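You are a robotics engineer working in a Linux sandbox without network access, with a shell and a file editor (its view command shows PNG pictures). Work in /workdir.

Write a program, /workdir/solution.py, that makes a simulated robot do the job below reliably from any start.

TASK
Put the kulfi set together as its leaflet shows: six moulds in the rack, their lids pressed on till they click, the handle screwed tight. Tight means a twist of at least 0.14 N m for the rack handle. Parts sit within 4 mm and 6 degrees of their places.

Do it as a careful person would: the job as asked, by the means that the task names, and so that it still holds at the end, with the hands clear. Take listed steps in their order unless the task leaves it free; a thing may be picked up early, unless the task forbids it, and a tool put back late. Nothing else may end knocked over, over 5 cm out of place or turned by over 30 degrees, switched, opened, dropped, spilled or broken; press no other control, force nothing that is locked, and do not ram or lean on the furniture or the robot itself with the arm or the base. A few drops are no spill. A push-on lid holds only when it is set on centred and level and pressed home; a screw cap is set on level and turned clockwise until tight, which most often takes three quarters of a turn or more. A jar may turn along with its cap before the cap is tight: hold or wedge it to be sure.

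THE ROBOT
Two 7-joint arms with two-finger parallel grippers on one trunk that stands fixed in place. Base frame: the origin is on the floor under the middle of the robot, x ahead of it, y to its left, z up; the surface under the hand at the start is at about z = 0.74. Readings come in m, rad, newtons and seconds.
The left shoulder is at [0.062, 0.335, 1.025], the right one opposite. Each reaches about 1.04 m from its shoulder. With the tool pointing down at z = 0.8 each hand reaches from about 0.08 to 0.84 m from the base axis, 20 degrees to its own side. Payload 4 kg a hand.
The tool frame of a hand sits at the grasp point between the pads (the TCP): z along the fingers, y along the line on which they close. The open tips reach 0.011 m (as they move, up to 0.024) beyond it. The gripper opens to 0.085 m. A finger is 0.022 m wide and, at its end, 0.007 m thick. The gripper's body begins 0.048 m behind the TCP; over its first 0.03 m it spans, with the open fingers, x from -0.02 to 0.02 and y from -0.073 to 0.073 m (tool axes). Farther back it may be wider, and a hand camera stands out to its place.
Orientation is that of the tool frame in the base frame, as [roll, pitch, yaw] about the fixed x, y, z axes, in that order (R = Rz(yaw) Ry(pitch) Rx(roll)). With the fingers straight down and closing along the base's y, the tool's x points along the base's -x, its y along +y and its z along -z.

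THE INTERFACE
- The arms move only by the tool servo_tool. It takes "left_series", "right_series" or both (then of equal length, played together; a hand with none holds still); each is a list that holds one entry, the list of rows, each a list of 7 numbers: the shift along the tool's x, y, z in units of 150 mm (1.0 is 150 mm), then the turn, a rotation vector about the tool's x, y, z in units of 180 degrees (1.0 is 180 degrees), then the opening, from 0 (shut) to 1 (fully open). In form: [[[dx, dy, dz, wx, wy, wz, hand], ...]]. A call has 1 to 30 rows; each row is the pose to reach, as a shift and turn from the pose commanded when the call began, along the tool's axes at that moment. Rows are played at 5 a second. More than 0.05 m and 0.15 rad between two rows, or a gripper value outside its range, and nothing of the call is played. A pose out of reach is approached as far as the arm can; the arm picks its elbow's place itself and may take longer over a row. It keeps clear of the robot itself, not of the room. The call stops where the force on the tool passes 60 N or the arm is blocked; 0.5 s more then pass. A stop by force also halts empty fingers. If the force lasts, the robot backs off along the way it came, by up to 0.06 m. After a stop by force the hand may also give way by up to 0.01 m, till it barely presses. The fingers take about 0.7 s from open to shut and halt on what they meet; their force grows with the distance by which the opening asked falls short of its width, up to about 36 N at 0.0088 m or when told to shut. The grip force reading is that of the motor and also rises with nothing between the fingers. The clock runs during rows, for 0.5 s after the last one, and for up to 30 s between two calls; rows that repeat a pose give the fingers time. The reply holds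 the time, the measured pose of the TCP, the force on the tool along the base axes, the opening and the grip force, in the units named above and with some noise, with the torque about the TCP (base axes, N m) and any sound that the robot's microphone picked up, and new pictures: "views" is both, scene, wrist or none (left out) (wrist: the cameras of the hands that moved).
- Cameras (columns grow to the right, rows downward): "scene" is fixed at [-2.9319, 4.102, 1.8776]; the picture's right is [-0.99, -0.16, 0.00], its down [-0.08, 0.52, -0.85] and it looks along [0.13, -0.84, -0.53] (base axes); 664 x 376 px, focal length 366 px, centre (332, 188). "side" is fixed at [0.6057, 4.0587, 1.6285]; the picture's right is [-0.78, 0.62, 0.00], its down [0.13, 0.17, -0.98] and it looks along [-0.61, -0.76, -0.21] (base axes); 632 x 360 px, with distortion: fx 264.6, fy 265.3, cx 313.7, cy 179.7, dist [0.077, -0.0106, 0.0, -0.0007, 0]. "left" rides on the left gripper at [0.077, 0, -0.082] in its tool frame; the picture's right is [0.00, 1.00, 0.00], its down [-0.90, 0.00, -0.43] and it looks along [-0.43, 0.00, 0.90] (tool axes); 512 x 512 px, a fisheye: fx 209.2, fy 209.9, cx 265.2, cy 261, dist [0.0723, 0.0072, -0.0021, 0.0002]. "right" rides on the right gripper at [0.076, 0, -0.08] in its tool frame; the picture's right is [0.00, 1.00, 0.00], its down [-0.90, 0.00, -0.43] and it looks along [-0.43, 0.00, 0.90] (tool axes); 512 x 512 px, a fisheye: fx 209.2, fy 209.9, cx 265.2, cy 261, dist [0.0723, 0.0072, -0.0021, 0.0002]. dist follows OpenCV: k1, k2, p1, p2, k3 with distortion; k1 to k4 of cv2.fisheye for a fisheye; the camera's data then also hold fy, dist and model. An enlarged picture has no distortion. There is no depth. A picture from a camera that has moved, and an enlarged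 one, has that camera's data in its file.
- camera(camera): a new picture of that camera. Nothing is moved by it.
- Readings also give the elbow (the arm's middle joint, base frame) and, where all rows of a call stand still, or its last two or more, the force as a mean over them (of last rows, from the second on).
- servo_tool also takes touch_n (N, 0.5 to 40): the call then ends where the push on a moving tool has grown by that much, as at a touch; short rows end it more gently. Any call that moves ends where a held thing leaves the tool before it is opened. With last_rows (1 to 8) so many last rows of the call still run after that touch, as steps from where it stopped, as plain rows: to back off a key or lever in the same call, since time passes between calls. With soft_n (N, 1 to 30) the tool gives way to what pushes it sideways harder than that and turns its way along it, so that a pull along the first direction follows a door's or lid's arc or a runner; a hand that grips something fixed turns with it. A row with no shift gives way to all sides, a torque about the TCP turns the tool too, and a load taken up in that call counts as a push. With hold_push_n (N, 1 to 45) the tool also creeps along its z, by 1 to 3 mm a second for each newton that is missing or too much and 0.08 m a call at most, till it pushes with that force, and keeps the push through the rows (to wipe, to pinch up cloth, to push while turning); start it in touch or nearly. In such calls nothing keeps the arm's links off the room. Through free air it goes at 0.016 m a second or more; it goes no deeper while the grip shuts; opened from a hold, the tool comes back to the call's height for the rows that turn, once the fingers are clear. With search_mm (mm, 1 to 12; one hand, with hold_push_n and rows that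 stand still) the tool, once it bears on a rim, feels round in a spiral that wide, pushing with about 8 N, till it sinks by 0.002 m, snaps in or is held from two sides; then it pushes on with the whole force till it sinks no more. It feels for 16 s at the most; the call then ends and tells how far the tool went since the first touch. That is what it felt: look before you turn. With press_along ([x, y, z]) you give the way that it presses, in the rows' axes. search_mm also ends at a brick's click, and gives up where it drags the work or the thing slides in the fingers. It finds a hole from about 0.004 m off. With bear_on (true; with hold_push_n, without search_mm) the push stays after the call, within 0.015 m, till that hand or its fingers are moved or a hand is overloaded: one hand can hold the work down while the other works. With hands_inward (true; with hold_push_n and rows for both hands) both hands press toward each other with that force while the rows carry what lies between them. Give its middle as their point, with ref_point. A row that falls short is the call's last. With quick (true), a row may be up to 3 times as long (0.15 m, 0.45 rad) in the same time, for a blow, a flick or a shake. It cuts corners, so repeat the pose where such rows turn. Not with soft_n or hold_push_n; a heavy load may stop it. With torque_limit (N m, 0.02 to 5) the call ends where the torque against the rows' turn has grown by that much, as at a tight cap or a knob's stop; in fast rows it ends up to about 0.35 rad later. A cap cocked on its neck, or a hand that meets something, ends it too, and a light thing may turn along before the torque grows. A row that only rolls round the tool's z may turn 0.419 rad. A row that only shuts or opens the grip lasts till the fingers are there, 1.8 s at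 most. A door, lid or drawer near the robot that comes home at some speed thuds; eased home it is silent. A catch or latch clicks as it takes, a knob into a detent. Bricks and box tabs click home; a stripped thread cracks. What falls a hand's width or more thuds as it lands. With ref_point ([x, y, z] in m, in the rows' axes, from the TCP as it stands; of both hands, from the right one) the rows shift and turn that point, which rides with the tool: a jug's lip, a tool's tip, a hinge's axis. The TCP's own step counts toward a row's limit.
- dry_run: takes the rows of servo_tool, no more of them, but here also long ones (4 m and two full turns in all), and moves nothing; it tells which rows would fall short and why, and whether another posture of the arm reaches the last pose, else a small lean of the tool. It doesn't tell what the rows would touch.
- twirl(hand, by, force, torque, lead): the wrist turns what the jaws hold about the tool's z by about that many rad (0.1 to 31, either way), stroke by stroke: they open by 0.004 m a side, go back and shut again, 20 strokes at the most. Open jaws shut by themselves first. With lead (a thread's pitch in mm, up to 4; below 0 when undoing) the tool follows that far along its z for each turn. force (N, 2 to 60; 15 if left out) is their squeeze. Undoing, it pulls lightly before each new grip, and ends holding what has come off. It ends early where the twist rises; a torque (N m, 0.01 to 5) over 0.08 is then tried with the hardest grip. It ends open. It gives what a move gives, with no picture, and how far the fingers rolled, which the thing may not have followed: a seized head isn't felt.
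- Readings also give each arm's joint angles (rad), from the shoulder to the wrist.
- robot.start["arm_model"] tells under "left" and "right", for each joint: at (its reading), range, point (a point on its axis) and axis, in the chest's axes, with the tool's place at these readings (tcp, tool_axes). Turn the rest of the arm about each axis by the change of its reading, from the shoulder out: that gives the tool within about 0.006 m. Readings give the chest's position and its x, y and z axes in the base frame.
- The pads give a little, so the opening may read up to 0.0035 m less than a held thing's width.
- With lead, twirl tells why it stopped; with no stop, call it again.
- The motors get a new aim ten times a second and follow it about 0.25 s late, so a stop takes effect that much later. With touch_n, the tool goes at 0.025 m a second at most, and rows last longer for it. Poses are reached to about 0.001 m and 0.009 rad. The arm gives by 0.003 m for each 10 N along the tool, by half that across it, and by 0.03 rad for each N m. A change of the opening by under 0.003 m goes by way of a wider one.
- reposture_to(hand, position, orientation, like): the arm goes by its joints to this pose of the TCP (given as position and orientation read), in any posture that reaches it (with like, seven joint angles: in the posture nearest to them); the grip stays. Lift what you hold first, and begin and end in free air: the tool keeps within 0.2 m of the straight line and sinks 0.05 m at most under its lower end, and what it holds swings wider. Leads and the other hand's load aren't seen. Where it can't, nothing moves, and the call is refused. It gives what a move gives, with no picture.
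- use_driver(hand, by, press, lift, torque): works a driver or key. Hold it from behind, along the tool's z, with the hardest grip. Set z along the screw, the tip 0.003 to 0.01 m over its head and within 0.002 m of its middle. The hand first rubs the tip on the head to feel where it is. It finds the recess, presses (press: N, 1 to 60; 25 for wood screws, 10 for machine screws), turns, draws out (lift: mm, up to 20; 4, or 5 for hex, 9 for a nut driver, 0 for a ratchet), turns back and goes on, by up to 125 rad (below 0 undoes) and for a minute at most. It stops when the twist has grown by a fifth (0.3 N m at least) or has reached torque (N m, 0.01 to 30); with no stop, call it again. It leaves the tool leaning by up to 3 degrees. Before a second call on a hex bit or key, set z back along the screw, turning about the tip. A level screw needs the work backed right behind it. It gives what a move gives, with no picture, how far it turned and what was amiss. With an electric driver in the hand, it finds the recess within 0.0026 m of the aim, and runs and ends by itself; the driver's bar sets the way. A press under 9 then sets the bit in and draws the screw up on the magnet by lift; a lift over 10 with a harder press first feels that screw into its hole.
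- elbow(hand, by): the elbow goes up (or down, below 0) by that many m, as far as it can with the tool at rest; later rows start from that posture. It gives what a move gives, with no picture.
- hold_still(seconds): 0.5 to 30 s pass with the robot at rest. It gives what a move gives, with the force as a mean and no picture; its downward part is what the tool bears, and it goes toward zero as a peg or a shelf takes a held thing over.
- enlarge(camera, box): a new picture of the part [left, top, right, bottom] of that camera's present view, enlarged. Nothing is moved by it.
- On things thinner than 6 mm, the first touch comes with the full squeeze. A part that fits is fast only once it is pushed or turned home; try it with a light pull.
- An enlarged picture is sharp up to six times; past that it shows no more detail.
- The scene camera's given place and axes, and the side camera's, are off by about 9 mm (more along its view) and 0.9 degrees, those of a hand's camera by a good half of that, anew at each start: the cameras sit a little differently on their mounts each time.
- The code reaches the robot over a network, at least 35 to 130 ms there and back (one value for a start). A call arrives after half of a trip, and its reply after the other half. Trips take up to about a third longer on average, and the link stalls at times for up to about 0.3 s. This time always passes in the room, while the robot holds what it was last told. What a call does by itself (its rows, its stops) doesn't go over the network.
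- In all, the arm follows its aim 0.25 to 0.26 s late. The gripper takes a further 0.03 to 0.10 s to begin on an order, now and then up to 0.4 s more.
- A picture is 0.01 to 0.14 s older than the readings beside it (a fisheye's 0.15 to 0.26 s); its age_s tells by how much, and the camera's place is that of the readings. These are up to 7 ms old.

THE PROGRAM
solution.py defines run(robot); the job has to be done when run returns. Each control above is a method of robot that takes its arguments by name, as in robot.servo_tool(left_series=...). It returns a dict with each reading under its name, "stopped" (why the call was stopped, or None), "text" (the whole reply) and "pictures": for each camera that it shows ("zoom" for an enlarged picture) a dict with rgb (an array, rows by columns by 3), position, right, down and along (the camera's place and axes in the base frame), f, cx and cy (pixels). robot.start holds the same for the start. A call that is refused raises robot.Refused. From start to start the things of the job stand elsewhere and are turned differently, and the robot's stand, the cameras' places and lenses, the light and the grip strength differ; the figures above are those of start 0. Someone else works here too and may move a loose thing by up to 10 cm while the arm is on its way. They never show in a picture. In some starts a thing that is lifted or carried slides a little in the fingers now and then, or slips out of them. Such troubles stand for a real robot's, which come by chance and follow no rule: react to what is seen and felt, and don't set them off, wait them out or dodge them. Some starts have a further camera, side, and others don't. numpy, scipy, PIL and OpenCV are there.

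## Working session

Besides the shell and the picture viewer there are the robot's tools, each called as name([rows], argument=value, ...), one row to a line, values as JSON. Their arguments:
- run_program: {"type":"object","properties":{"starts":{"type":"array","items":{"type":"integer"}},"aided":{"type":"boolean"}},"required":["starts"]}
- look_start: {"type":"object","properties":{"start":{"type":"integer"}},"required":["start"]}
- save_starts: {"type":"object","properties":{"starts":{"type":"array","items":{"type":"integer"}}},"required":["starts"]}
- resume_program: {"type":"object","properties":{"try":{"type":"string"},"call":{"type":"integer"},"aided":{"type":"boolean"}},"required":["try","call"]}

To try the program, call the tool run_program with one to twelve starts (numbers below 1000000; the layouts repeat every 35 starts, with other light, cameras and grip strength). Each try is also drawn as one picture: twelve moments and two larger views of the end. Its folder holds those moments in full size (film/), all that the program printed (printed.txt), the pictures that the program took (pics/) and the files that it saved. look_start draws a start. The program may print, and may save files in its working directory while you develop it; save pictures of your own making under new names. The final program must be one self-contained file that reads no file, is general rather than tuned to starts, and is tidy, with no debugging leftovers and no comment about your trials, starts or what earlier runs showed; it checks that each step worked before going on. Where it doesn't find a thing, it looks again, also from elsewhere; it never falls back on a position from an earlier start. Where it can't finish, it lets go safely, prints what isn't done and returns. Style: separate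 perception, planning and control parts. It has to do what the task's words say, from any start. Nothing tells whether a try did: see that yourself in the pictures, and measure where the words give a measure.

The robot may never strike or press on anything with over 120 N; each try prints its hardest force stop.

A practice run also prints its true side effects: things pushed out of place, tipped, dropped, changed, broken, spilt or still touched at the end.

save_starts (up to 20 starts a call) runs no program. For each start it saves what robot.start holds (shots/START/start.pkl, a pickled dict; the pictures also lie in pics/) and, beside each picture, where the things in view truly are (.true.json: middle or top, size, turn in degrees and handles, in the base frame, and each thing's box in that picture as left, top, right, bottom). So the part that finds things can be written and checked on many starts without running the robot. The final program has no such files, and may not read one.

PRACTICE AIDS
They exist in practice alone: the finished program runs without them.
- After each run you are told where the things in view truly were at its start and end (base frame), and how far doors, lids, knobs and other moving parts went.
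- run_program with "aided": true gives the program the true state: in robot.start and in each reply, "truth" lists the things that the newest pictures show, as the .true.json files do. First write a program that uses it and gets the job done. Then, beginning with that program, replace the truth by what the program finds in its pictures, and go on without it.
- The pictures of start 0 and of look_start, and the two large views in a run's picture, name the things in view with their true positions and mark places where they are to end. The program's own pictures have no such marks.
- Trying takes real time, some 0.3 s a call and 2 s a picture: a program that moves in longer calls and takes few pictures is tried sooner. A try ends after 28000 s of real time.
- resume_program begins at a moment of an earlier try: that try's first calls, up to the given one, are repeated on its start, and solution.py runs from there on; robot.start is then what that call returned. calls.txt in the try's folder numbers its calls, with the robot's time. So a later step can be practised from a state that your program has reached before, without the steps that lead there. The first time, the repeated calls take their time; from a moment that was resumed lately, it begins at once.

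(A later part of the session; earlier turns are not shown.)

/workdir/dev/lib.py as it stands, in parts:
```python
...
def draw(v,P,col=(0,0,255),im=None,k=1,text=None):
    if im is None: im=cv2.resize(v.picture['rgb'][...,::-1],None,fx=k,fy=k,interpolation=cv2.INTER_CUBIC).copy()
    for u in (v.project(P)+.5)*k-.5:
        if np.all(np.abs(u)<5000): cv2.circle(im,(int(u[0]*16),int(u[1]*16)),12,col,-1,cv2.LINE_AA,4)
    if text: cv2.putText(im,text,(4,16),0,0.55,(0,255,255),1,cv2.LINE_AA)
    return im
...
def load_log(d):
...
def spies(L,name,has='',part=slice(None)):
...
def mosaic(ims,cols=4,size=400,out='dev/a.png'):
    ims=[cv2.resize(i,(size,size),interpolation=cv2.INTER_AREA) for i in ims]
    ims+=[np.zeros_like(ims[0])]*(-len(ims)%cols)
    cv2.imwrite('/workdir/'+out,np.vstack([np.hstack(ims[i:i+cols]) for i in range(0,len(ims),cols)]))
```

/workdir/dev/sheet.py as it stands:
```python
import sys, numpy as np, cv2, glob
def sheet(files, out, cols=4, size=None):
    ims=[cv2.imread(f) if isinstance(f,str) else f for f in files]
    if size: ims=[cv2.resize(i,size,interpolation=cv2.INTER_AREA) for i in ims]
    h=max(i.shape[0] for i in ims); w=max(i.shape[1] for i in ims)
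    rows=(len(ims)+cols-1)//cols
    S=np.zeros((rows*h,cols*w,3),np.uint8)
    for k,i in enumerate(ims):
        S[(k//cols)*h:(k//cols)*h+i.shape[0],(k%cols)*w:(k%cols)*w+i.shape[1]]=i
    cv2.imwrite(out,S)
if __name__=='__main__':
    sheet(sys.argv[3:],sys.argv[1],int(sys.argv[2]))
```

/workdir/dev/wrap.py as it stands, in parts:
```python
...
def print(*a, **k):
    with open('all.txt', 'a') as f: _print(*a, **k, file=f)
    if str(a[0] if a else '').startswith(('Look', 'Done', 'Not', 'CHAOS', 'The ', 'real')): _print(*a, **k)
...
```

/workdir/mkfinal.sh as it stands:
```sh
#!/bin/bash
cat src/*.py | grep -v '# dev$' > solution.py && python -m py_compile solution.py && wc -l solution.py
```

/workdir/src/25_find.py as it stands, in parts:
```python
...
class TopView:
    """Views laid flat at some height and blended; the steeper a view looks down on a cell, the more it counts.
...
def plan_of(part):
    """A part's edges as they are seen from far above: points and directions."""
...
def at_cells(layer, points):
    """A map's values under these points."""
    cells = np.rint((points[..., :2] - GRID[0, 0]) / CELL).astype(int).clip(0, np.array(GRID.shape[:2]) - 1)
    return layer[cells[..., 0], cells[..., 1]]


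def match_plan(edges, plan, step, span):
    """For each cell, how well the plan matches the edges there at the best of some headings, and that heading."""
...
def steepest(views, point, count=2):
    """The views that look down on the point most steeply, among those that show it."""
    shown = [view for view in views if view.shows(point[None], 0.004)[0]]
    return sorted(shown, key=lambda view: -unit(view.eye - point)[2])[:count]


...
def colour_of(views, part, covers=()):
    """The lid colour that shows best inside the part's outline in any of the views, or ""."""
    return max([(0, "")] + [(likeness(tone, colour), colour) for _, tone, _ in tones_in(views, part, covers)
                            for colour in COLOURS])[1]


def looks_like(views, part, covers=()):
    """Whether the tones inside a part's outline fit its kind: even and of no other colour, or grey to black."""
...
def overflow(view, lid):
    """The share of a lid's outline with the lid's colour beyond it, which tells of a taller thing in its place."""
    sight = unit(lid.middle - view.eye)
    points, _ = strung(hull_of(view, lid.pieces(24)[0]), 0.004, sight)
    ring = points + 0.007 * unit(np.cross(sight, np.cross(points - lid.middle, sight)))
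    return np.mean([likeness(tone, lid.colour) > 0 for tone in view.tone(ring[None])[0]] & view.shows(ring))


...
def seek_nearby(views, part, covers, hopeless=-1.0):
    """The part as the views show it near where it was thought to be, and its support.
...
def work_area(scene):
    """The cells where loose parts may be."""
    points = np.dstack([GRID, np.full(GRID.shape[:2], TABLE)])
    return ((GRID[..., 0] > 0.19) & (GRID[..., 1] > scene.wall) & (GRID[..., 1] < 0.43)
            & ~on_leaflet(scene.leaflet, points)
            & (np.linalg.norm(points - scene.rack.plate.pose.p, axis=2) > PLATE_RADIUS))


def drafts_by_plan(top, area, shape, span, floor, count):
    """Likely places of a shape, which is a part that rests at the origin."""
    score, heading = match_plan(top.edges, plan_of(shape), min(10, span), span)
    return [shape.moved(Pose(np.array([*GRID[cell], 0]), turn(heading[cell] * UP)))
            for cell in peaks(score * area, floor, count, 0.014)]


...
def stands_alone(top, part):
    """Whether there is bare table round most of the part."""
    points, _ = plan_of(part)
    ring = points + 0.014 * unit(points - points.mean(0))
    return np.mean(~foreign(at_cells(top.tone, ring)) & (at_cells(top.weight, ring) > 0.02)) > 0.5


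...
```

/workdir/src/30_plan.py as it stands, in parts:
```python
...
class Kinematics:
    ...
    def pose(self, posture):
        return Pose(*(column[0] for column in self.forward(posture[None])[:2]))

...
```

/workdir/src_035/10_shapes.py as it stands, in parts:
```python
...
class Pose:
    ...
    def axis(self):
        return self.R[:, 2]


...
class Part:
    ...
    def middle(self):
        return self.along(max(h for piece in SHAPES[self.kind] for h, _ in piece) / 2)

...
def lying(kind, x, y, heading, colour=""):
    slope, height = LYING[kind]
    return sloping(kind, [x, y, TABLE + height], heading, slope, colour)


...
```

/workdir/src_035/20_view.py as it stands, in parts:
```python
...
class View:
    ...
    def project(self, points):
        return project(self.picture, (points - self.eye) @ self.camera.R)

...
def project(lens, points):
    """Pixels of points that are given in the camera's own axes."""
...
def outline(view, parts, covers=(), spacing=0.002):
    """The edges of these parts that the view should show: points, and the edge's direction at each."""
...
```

```bash
cd /workdir && ./mkfinal.sh; for s in 13 15 24; do echo == $s; sed -n '/CHAOS lid stands/,$p' runs/040_start$s/all.txt | cut -c1-170; done; cd dev; cat > w20.py <<'E'
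from lib import *
L=load_log('040_start24'); S=spies(L,'find_on_table')
ims=[]
for (V,sc,w),r in S[1:]:
    print(len(V),[(p.name,p.middle.round(3),p.pose.axis.round(1),round(s,2)) for p,s in r if np.linalg.norm(p.middle[:2]-[0.39,-0.435])<0.04])
    lid=lying('lid',0.3911,-0.4368,np.arctan2(-0.353,0.9356),'yellow')
    low=TopView(V,0.013); score,h=match_plan(low.edges,plan_of(lying('lid',0,0,0)),10,180)
    D=drafts_by_plan(low,work_area(sc),lying('lid',0,0,0),180,0.2,30)
    print([(k,d.middle.round(3),round(float(at_cells(score,d.middle)),2)) for k,d in enumerate(D) if np.linalg.norm(d.middle-lid.middle)<0.03], [round(float(at_cells(score,d.middle)),2) for d in D[:12]])
    seen=steepest(V,lid.middle,3)
    print(colour_of(seen,lid),stands_alone(low,lid),looks_like(seen,lid),seek_nearby(seen[:2],lid,[])[1],[overflow(v,lid) for v in seen])
    for v in seen:
        u=v.project(lid.middle).astype(int); im=draw(v,outline(v,[lid])[0],k=4); ims.append(im[max(0,4*u[1]-140):4*u[1]+140,max(0,4*u[0]-140):4*u[0]+140])
mosaic(ims,6,250)
E
python w20.py
```

```text
2185 solution.py
== 13
CHAOS lid stands at [ 0.39   -0.53    0.7615] [ 0.9973  0.0737 -0.    ]
   rack quality 0.43 [np.float64(0.81), np.float64(0.81)]
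   rack 0.87 [ 0.2 -0.5  0. ] 0.2
   hole 0 0.24 0.14 '';   hole 1 0.25 0.14 '';   hole 2 0.23 0.15 '';   hole 3 0.22 0.17 '';   hole 4 0.19 0.11 '';   hole 5 0.8 0.13 'mould';   handle 0.06 False
   survey -0.5899999999999999 [ 0.6176 -0.2131  0.74  ] [('green lid', [0.652, 0.08, 0.747]), ('handle', [0.799, -0.186, 0.783]), ('green lid', [0.579, -0.522, 0.747]), (
CHAOS found [(array([ 0.3885, -0.5301,  0.7615]), array([1.    , 0.0025, 0.    ]))]
right picks pink lid at [ 0.388 -0.53   0.762] slant 45 tilt -10.0 cost 3.12
   part 0.73 [-0.2 -1.   0. ]
      last pink lid 0.87
   load 0.82 [-1.3 -0.2  1.9] [0.7 0.2 0.7]
CHAOS move 0
   rack 0.88 [-0.   0.3  0. ] 0.2
   seat mould 5 0.87 [-0.6 -1.4 -0.2]
   load 0.9 [ 0.3  0.2 -0.5] [-0.1 -0.3 -0.1]
   press True [-0.4  1.2 -0.7] [1.  1.2 4.2]
   seat lid 5 0.89 [-0.5 -0.8 -0.2]
CHAOS move 1
Done ('', '', '', '', '', 'lid') {5}
real 466 s, cpu 43 s, 250 MB
== 15
CHAOS lid stands at [ 0.39   -0.432   0.7615] [0.9794 0.2018 0.    ]
   rack quality 0.55 [np.float64(0.87), np.float64(0.87), np.float64(0.75)]
   rack 0.89 [-0.5 -1.   0. ] 0.1
   hole 0 0.26 0.14 '';   hole 1 0.14 0.12 '';   hole 2 0.17 0.16 '';   hole 3 0.16 0.16 '';   hole 4 0.22 0.13 '';   hole 5 0.92 0.26 'mould';   handle 0.08 False
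   further
   survey -0.49199999999999977 [ 0.5777 -0.1466  0.74  ] [('green lid', [0.793, 0.102, 0.747]), ('handle', [0.717, -0.196, 0.783]), ('green lid', [0.498, -0.438, 0.747]),
CHAOS found [(array([ 0.3848, -0.4302,  0.7615]), array([0.9826, 0.186 , 0.    ]))]
right picks pink lid at [ 0.385 -0.43   0.762] slant 45 tilt -0.0 cost 2.22
   part 0.81 [-1.3 -0.6  0. ]
      last pink lid 0.79
   load 0.88 [-1.2  0.7  0.9] [-0.7  0.2 -0.7]
CHAOS move 0
   rack 0.89 [ 0.  -0.5  0. ] 0.5
   seat mould 5 0.92 [ 0.4 -0.2 -0.3]
   load 0.9 [ 0.7 -0.3  0.5] [-1.4 -0.1 -1.3]
   press True [-1.6  1.2 -0.8] [-2.4  1.1  3.4]
   seat lid 5 0.9 [-1.   0.8  0.3]
CHAOS move 1
Done ('', '', '', '', '', 'lid') {5}
real 542 s, cpu 49 s, 287 MB
== 24
CHAOS lid stands at [ 0.39   -0.432   0.7615] [-0.9313  0.3643  0.    ]
   rack quality 0.43 [np.float64(0.79), np.float64(0.79), np.float64(0.84)]
   rack 0.82 [-0.7  0.5  0. ] 0.0
   hole 0 0.2 0.14 '';   hole 1 0.14 0.12 '';   hole 2 0.14 0.16 '';   hole 3 0.18 0.15 '';   hole 4 0.73 0.3 'mould';   hole 5 0.13 0.11 '';   handle 0.1 False
   further
   round the rack {'yellow lid': 1}
   survey -0.49199999999999977 [ 0.6133 -0.1392  0.74  ] [('green lid', [0.313, -0.331, 0.747]), ('yellow lid', [0.826, 0.156, 0.747]), ('green lid', [0.54, 0.209, 0.747]
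CHAOS found []
Looking again no yellow lid is to be seen
   rack quality 0.46 [np.float64(0.81), np.float64(0.76), np.float64(0.81)]
   rack 0.86 [-0.3 -0.1  0. ] 0.0
   hole 0 0.21 0.13 '';   hole 1 0.27 0.14 '';   hole 2 0.24 0.16 '';   hole 3 0.21 0.19 '';   hole 4 0.77 0.26 'mould';   hole 5 0.2 0.1 '';   handle 0.03 False
   further
   survey -0.49199999999999977 [ 0.6134 -0.1395  0.74  ] [('green lid', [0.538, 0.211, 0.747]), ('green lid', [0.314, -0.331, 0.747]), ('yellow lid', [0.826, 0.155, 0.747
CHAOS found [(array([ 0.3911, -0.4368,  0.7615]), array([ 0.9356, -0.3531,  0.    ]))]
right picks yellow lid at [ 0.391 -0.437  0.761] slant 28 tilt 0.0 cost 3.47 spare 0.0075 0.004 0.0
   part 0.83 [-0.2 -0.2  0. ]
      last yellow lid 0.78
   load -0.06 [0. 0. 0.] [0. 0. 0.]
CHAOS move 0
   put down at [ 0.442 -0.118  0.781] 11.81
CHAOS move 1
right picks yellow lid at [ 0.44  -0.12   0.762] slant 45 tilt -0.0 cost 2.43
   part 0.87 [-5.  -2.4  0. ]
CHAOS move 2
right picks yellow lid at [ 0.435 -0.122  0.762] slant -45 tilt -0.0 cost 3.51
   part 0.79 [ 0.3 -0.7  0. ]
      last yellow lid 0.67
   load 0.88 [ 0.5 -0.2  0.6] [ 0.  -0.5 -0. ]
CHAOS move 3
   rack 0.66 [0.  0.4 0. ] 0.1
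   seat mould 4 0.78 [-0.3 -0.8 -0.4]
   load 0.91 [-0.2 -0.3 -0.6] [-0.1  0.   0.1]
   press True [ 1.  -0.3  0.5] [-2.4 -0.9  8. ]
   seat lid 4 0.51 [ 0.7 -1.8 -0.1]
CHAOS move 4
Done ('', '', '', '', 'lid', '') {4}
real 820 s, cpu 116 s, 324 MB
14 []
[] [0.6, 0.58, 0.56, 0.56, 0.51, 0.48, 0.46, 0.45, 0.45, 0.44, 0.44, 0.44]
 True True 0.03890234075379431 [np.float64(0.0), np.float64(0.0), np.float64(0.0)]
6 [('yellow lid', array([ 0.394, -0.443,  0.747]), array([0., 0., 1.]), np.float64(0.27))]
[(13, array([ 0.386, -0.44 ,  0.762]), 0.49)] [0.6, 0.6, 0.58, 0.58, 0.56, 0.56, 0.55, 0.54, 0.51, 0.49, 0.49, 0.49]
yellow True True 0.6496983244131661 [np.float64(0.0), np.float64(0.0)]
14 [('yellow lid', array([ 0.394, -0.443,  0.747]), array([0., 0., 1.]), np.float64(0.28))]
[(12, array([ 0.384, -0.438,  0.761]), 0.47)] [0.53, 0.52, 0.52, 0.51, 0.51, 0.5, 0.49, 0.48, 0.48, 0.48, 0.48, 0.48]
yellow True True 0.7222636208703505 [np.float64(0.0), np.float64(0.0), np.float64(0.0)]
6 [('yellow lid', array([ 0.396, -0.441,  0.747]), array([0., 0., 1.]), np.float64(0.05)), ('yellow lid', array([ 0.38 , -0.439,  0.747]), array([0., 0., 1.]), np.float64(0.15)), ('yellow lid', array([ 0.391, -0.437,  0.762]), array([ 0.9, -0.3,  0. ]), np.float64(0.62))]
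[(7, array([ 0.388, -0.438,  0.762]), 0.5)] [0.56, 0.52, 0.52, 0.52, 0.52, 0.51, 0.51, 0.5, 0.5, 0.49, 0.49, 0.48]
yellow True True 0.6252280887326068 [np.float64(0.0), np.float64(0.0), np.float64(0.0)]
14 [('yellow lid', array([ 0.395, -0.443,  0.747]), array([0., 0., 1.]), np.float64(0.2)), ('yellow lid', array([ 0.391, -0.437,  0.761]), array([ 0.9, -0.4,  0. ]), np.float64(0.79)), ('mould', array([ 0.371, -0.454,  0.783]), array([-0., -0., -1.]), np.float64(0.11))]
[(0, array([ 0.39 , -0.44 ,  0.761]), 0.58)] [0.58, 0.5, 0.49, 0.49, 0.49, 0.48, 0.46, 0.46, 0.46, 0.45, 0.45, 0.45]
yellow True True 0.7949675889678706 [np.float64(0.0), np.float64(0.0), np.float64(0.0)]
```

View /workdir/dev/a.png

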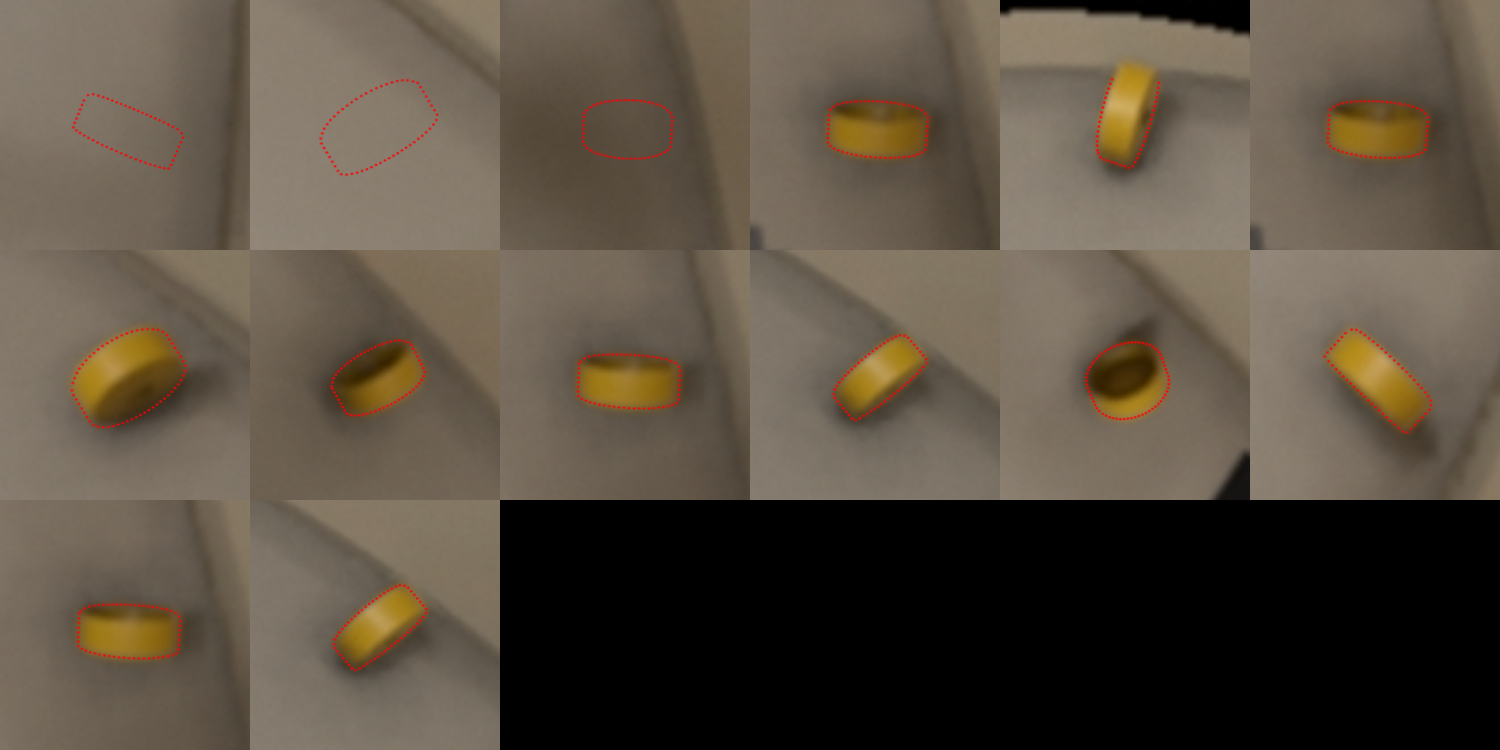

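```bash
cd /workdir && grep -n "180, 0.3, 10" -B25 -A30 src/25_find.py; cat mkfinal.sh; ls
```

```text
362-            for cell in peaks(score * area, floor, count, 0.014)]
363-
364-
365-def foreign(tone):
366-    """Where a tone isn't that of the table, in light, in shade or with its pale sheen."""
367-    sheen = 0.25 * tone[..., 0].clip(0, 0.15)
368-    return (np.abs(tone[..., 1]) > 0.12) | (tone[..., 2] > 0.08 + sheen) | (tone[..., 2] < -0.25)
369-
370-
371-def stands_alone(top, part):
372-    """Whether there is bare table round most of the part."""
373-    points, _ = plan_of(part)
374-    ring = points + 0.014 * unit(points - points.mean(0))
375-    return np.mean(~foreign(at_cells(top.tone, ring)) & (at_cells(top.weight, ring) > 0.02)) > 0.5
376-
377-
378-def missing(scene, loads):
379-    """How many parts of each name are neither in the scene nor in a hand."""
380-    names = [part.name for part in [*scene.parts(), *loads]]
381-    return {name: count - names.count(name) for name, count in SET.items() if count > names.count(name)}
382-
383-
384-def find_on_table(views, scene, wanted):
385-    """Parts of these names that may lie or stand on the table, each with its support."""
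386-    low, high, area = TopView(views, 0.013), TopView(views, HANDLE_LENGTH - 0.004), work_area(scene)
387:    searches = [(low, standing("lid", 0, 0), 1, 0.2, 16), (low, lying("lid", 0, 0, 0), 180, 0.3, 10),
388-                (high, standing("handle", 0, 0), 1, 0.1, 30), (low, lying("handle", 0, 0, 0), 360, 0.3, 10),
389-                (low, lying("mould", 0, 0, 0), 360, 0.22, 24), (low, upturned(standing("mould", 0, 0)), 1, 0.2, 24)]
390-    drafts = [draft for top, shape, *limits in searches if any(shape.kind in name for name in wanted)
391-              for draft in drafts_by_plan(top, area, shape, *limits)]
392-    found = []
393-    for draft in scene.loose + drafts:
394-        seen = steepest(views, draft.middle, 3)
395-        draft = replace(draft, colour=colour_of(seen, draft) if draft.kind == "lid" else "")
396-        if draft.name in wanted and stands_alone(low, draft) and looks_like(seen, draft):
397-            part, support = seek_nearby(seen[:2], draft, scene.rack.parts(), hopeless=SEEN)
398-            if part.kind == "lid":
399-                support -= 1.5 * np.mean([overflow(view, part) for view in seen])
400-            found.append((part, support))
401-    return found
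402-
403-
404-def stray_edges(view, known):
405-    """The edges in a view that the known parts don't account for, thinned to lines."""
406-    ridges = cv2.Canny(np.uint8(64 * np.log((view.image + 8) / 8)), 2.5, 2.5, L2gradient=True)
407-    for pixel in view.project(outline(view, known, spacing=0.001)[0]):
408-        cv2.circle(ridges, np.rint(pixel).astype(int).tolist(), 3, 0, -1)
409-    return edges_in(np.log(view.image + 8)) * (ridges[..., None] > 0)
410-
411-
412-def sketch(kind):
413-    """A few points on the sides and rims of a part that is seen from its y, about its middle.
414-
415-    Returns them with the edge's direction at each and the way that its rim faces: 1 up, -1 down, 0 on a side.
416-    """
417-    rows = []
#!/bin/bash
cat src/*.py | grep -v '# dev$' > solution.py && python -m py_compile solution.py && wc -l solution.py
__pycache__
dev
mk.sh
mkfinal.sh
pics
runs
shots
solution.py
solution_031.py
solution_034.py
solution_035.py
src
src_014
src_018
src_022
src_028
src_031
src_034
src_035
start0
```

```bash
cd /workdir && sed -i 's/(low, lying("lid", 0, 0, 0), 180, 0.3, 10)/(low, lying("lid", 0, 0, 0), 180, 0.3, 30)/' src/25_find.py && ./mkfinal.sh && cp -r src src_041 && cp solution.py solution_041.py && diff solution_035.py solution.py; ls runs | tail -30
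```

```text
2185 solution.py
691,693c691,699
< def shows_hollow(view, lid):
<     """Whether a flat lid has its open side up. Its wall then makes edges inside the rim; its top has but a dimple."""
<     face = lid.middle + LID_HEIGHT / 2 * np.sign(lid.pose.axis[2]) * lid.pose.axis
---
> def right_way_round(view, lid):
>     """The lid with its open side where the view shows it, unless it stands on its edge and is seen edge on.
> 
>     On the open side its wall makes edges inside the rim; its top has but a dimple.
>     """
>     facing = unit(view.eye - lid.middle) @ lid.pose.axis
>     if abs(facing) < 0.7 and abs(lid.pose.axis[2]) < 0.9:
>         return lid
>     face = lid.middle + LID_HEIGHT / 2 * np.sign(facing) * lid.pose.axis
696c702,703
<     return np.median(np.ptp(tones[:, 9:], axis=1) - np.ptp(tones[:, :7], axis=1)) > 0.06
---
>     hollow = np.median(np.ptp(tones[:, 9:], axis=1) - np.ptp(tones[:, :7], axis=1)) > 0.06
>     return lid if hollow == (facing < 0) else upturned(lid)
703,704d709
<         if part.kind == "lid" and support and shows_hollow(views[0], part) != (part.pose.axis[2] < 0):
<             part = upturned(part)
707a713,714
>     if part.kind == "lid" and support:
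>         part = right_way_round(views[0], part)
730a738
>     A mould may also sit askew, with its cone flat on one finger.
732,735c740,743
<     def refitted(tilt, shift, swing):
<         part = replace(load, pose=load.pose.turned(tilt * tool.R[:, 1], pivot))
<         (part,), _ = fit([view], [part], [shift, 0.0015, shift, 0.02, swing, 0.02], tool.R, pivot)
<         (part,), support = fit([view], [part], [0.001, 0.001, 0.001, 0.01, 0.02, 0.01], tool.R, pivot)
---
>     def refitted(tilt, skew, shift, swing):
>         part = replace(load, pose=load.pose.turned(axes @ [tilt, skew, 0], pivot))
>         (part,), _ = fit([view], [part], [0.0015, shift, shift, swing, 0.025 + abs(skew) / 2, 0], axes, pivot)
>         (part,), support = fit([view], [part], [0.001, 0.001, 0.001, 0.02, 0.01, 0], axes, pivot)
739a748,751
>     axes, askew = axes_from(load.pose.axis, tool.R[:, 1]), load.pose.axis @ tool.R[:, 1]
>     skews = [skew - askew for skew in (0, -0.11, 0.11) if load.kind == "mould" and abs(skew - askew) > 0.05]
>     slides = [(0, 0.003, 0.04, SEEN), *[(skew, 0.004, 0.08, 0.6) for skew in skews],
>               (0, 0.008, 0.15, 0.6), (0, 0.012, 0.5, 0.68)]
741,742c753,754
<     for shift, swing, least in ((0.003, 0.04, SEEN), (0.008, 0.15, 0.6), (0.012, 0.5, 0.68)):
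<         part, support = refitted(0, shift, swing)
---
>     for skew, shift, swing, least in slides:
>         part, support = refitted(0, skew, shift, swing)
748c760
<         part, support = refitted(tilt, 0.01, 0.2)
---
>         part, support = refitted(tilt, 0, 0.01, 0.2)
791,792c803,804
< def first_moved(view, scene, spot):
<     """A thing of the set near the spot that the view doesn't show where it was, or None."""
---
> def first_moved(view, scene, spot, radius):
>     """A thing of the set within that radius of the spot that the view doesn't show where it was, or None."""
795c807
<         if np.linalg.norm(part.middle - spot) > 0.2 or not view.shows(part.pieces(12)[0]).mean() > 0.8:
---
>         if np.linalg.norm(part.middle - spot) > radius or not view.shows(part.pieces(12)[0]).mean() > 0.8:
802c814
<     if np.linalg.norm(plate.pose.p - spot) < 0.28 and view.shows(plate.pieces(24)[0]).mean() > 0.5:
---
>     if np.linalg.norm(plate.pose.p - spot) < radius + PLATE_RADIUS and view.shows(plate.pieces(24)[0]).mean() > 0.5:
868c880
<     searches = [(low, standing("lid", 0, 0), 1, 0.2, 16), (low, lying("lid", 0, 0, 0), 180, 0.3, 10),
---
>     searches = [(low, standing("lid", 0, 0), 1, 0.2, 16), (low, lying("lid", 0, 0, 0), 180, 0.3, 30),
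1307c1319
<     and may nudge other parts aside by the give."""
---
>     and may nudge other parts aside by the give. Endwise they close along the axis, and slants count from above."""
1314a1327
>     endwise: bool = False
1337a1351,1352
> LID_BY_FACES = replace(GRASPS["lid"], width=0.0145, endwise=True,
>                        slants={0: 2, 10: 2, 20: 2, 28: 2, 36: 2, 45: 2, -15: 2.5, -30: 2.5})
1353a1369
>     thin += [LID_BY_FACES] * (kind == "lid")
1390c1406,1407
<     axes = axes_from(part.pose.axis, np.cross(closing, part.pose.axis)) @ leaning(0.0, np.radians(slant))
---
>     top = upward(closing) if grasp.endwise else part.pose.axis
>     axes = axes_from(top, np.cross(closing, top)) @ leaning(0.0, np.radians(slant))
1398,1399c1415,1418
< def closing_lines(part):
<     """The lines across a part along which the fingers may close."""
---
> def closing_lines(part, grasp):
>     """The lines through a part along which the fingers may close."""
>     if grasp.endwise:
>         return [part.pose.axis, -part.pose.axis] if abs(part.pose.axis[2]) < 0.7 else []
1408c1427
<     for (slant, cost), closing in product(grasp.slants.items(), closing_lines(part)):
---
>     for (slant, cost), closing in product(grasp.slants.items(), closing_lines(part, grasp)):
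1781,1783c1800,1802
<     def check_surroundings(self, arm, spot):
<         """Makes sure that no thing of the set near the spot has been moved since the survey."""
<         moved = None if self.alarmed else first_moved(arm.look(), self.scene, spot)
---
>     def check_surroundings(self, arm, spot, radius=0.2):
>         """Makes sure that no thing of the set near the spot has been moved since it was last seen."""
>         moved = None if self.alarmed else first_moved(arm.look(), self.scene, spot, radius)
1886c1905
<         """Picks the part up, unless a close look shows it the other way up, which needs a new plan."""
---
>         """Picks the part up, unless a close look shows it the other way round, which needs a new plan."""
1897a1917
>         self.check_surroundings(arm, seen.middle, 0.02)
034_start7018
034_start7023
034_start7029
036_start32
036_start34
036_start8001
036_start8003
036_start8006
036_start8012
036_start8014
036_start8020
036_start8023
036_start8026
036_start8030
036_start8033
037_start8030
038_start1
038_start11
038_start17
038_start22
038_start27
038_start5
039_start8003
039_start8030
040_start13
040_start15
040_start19
040_start2
040_start24
040_start6
```

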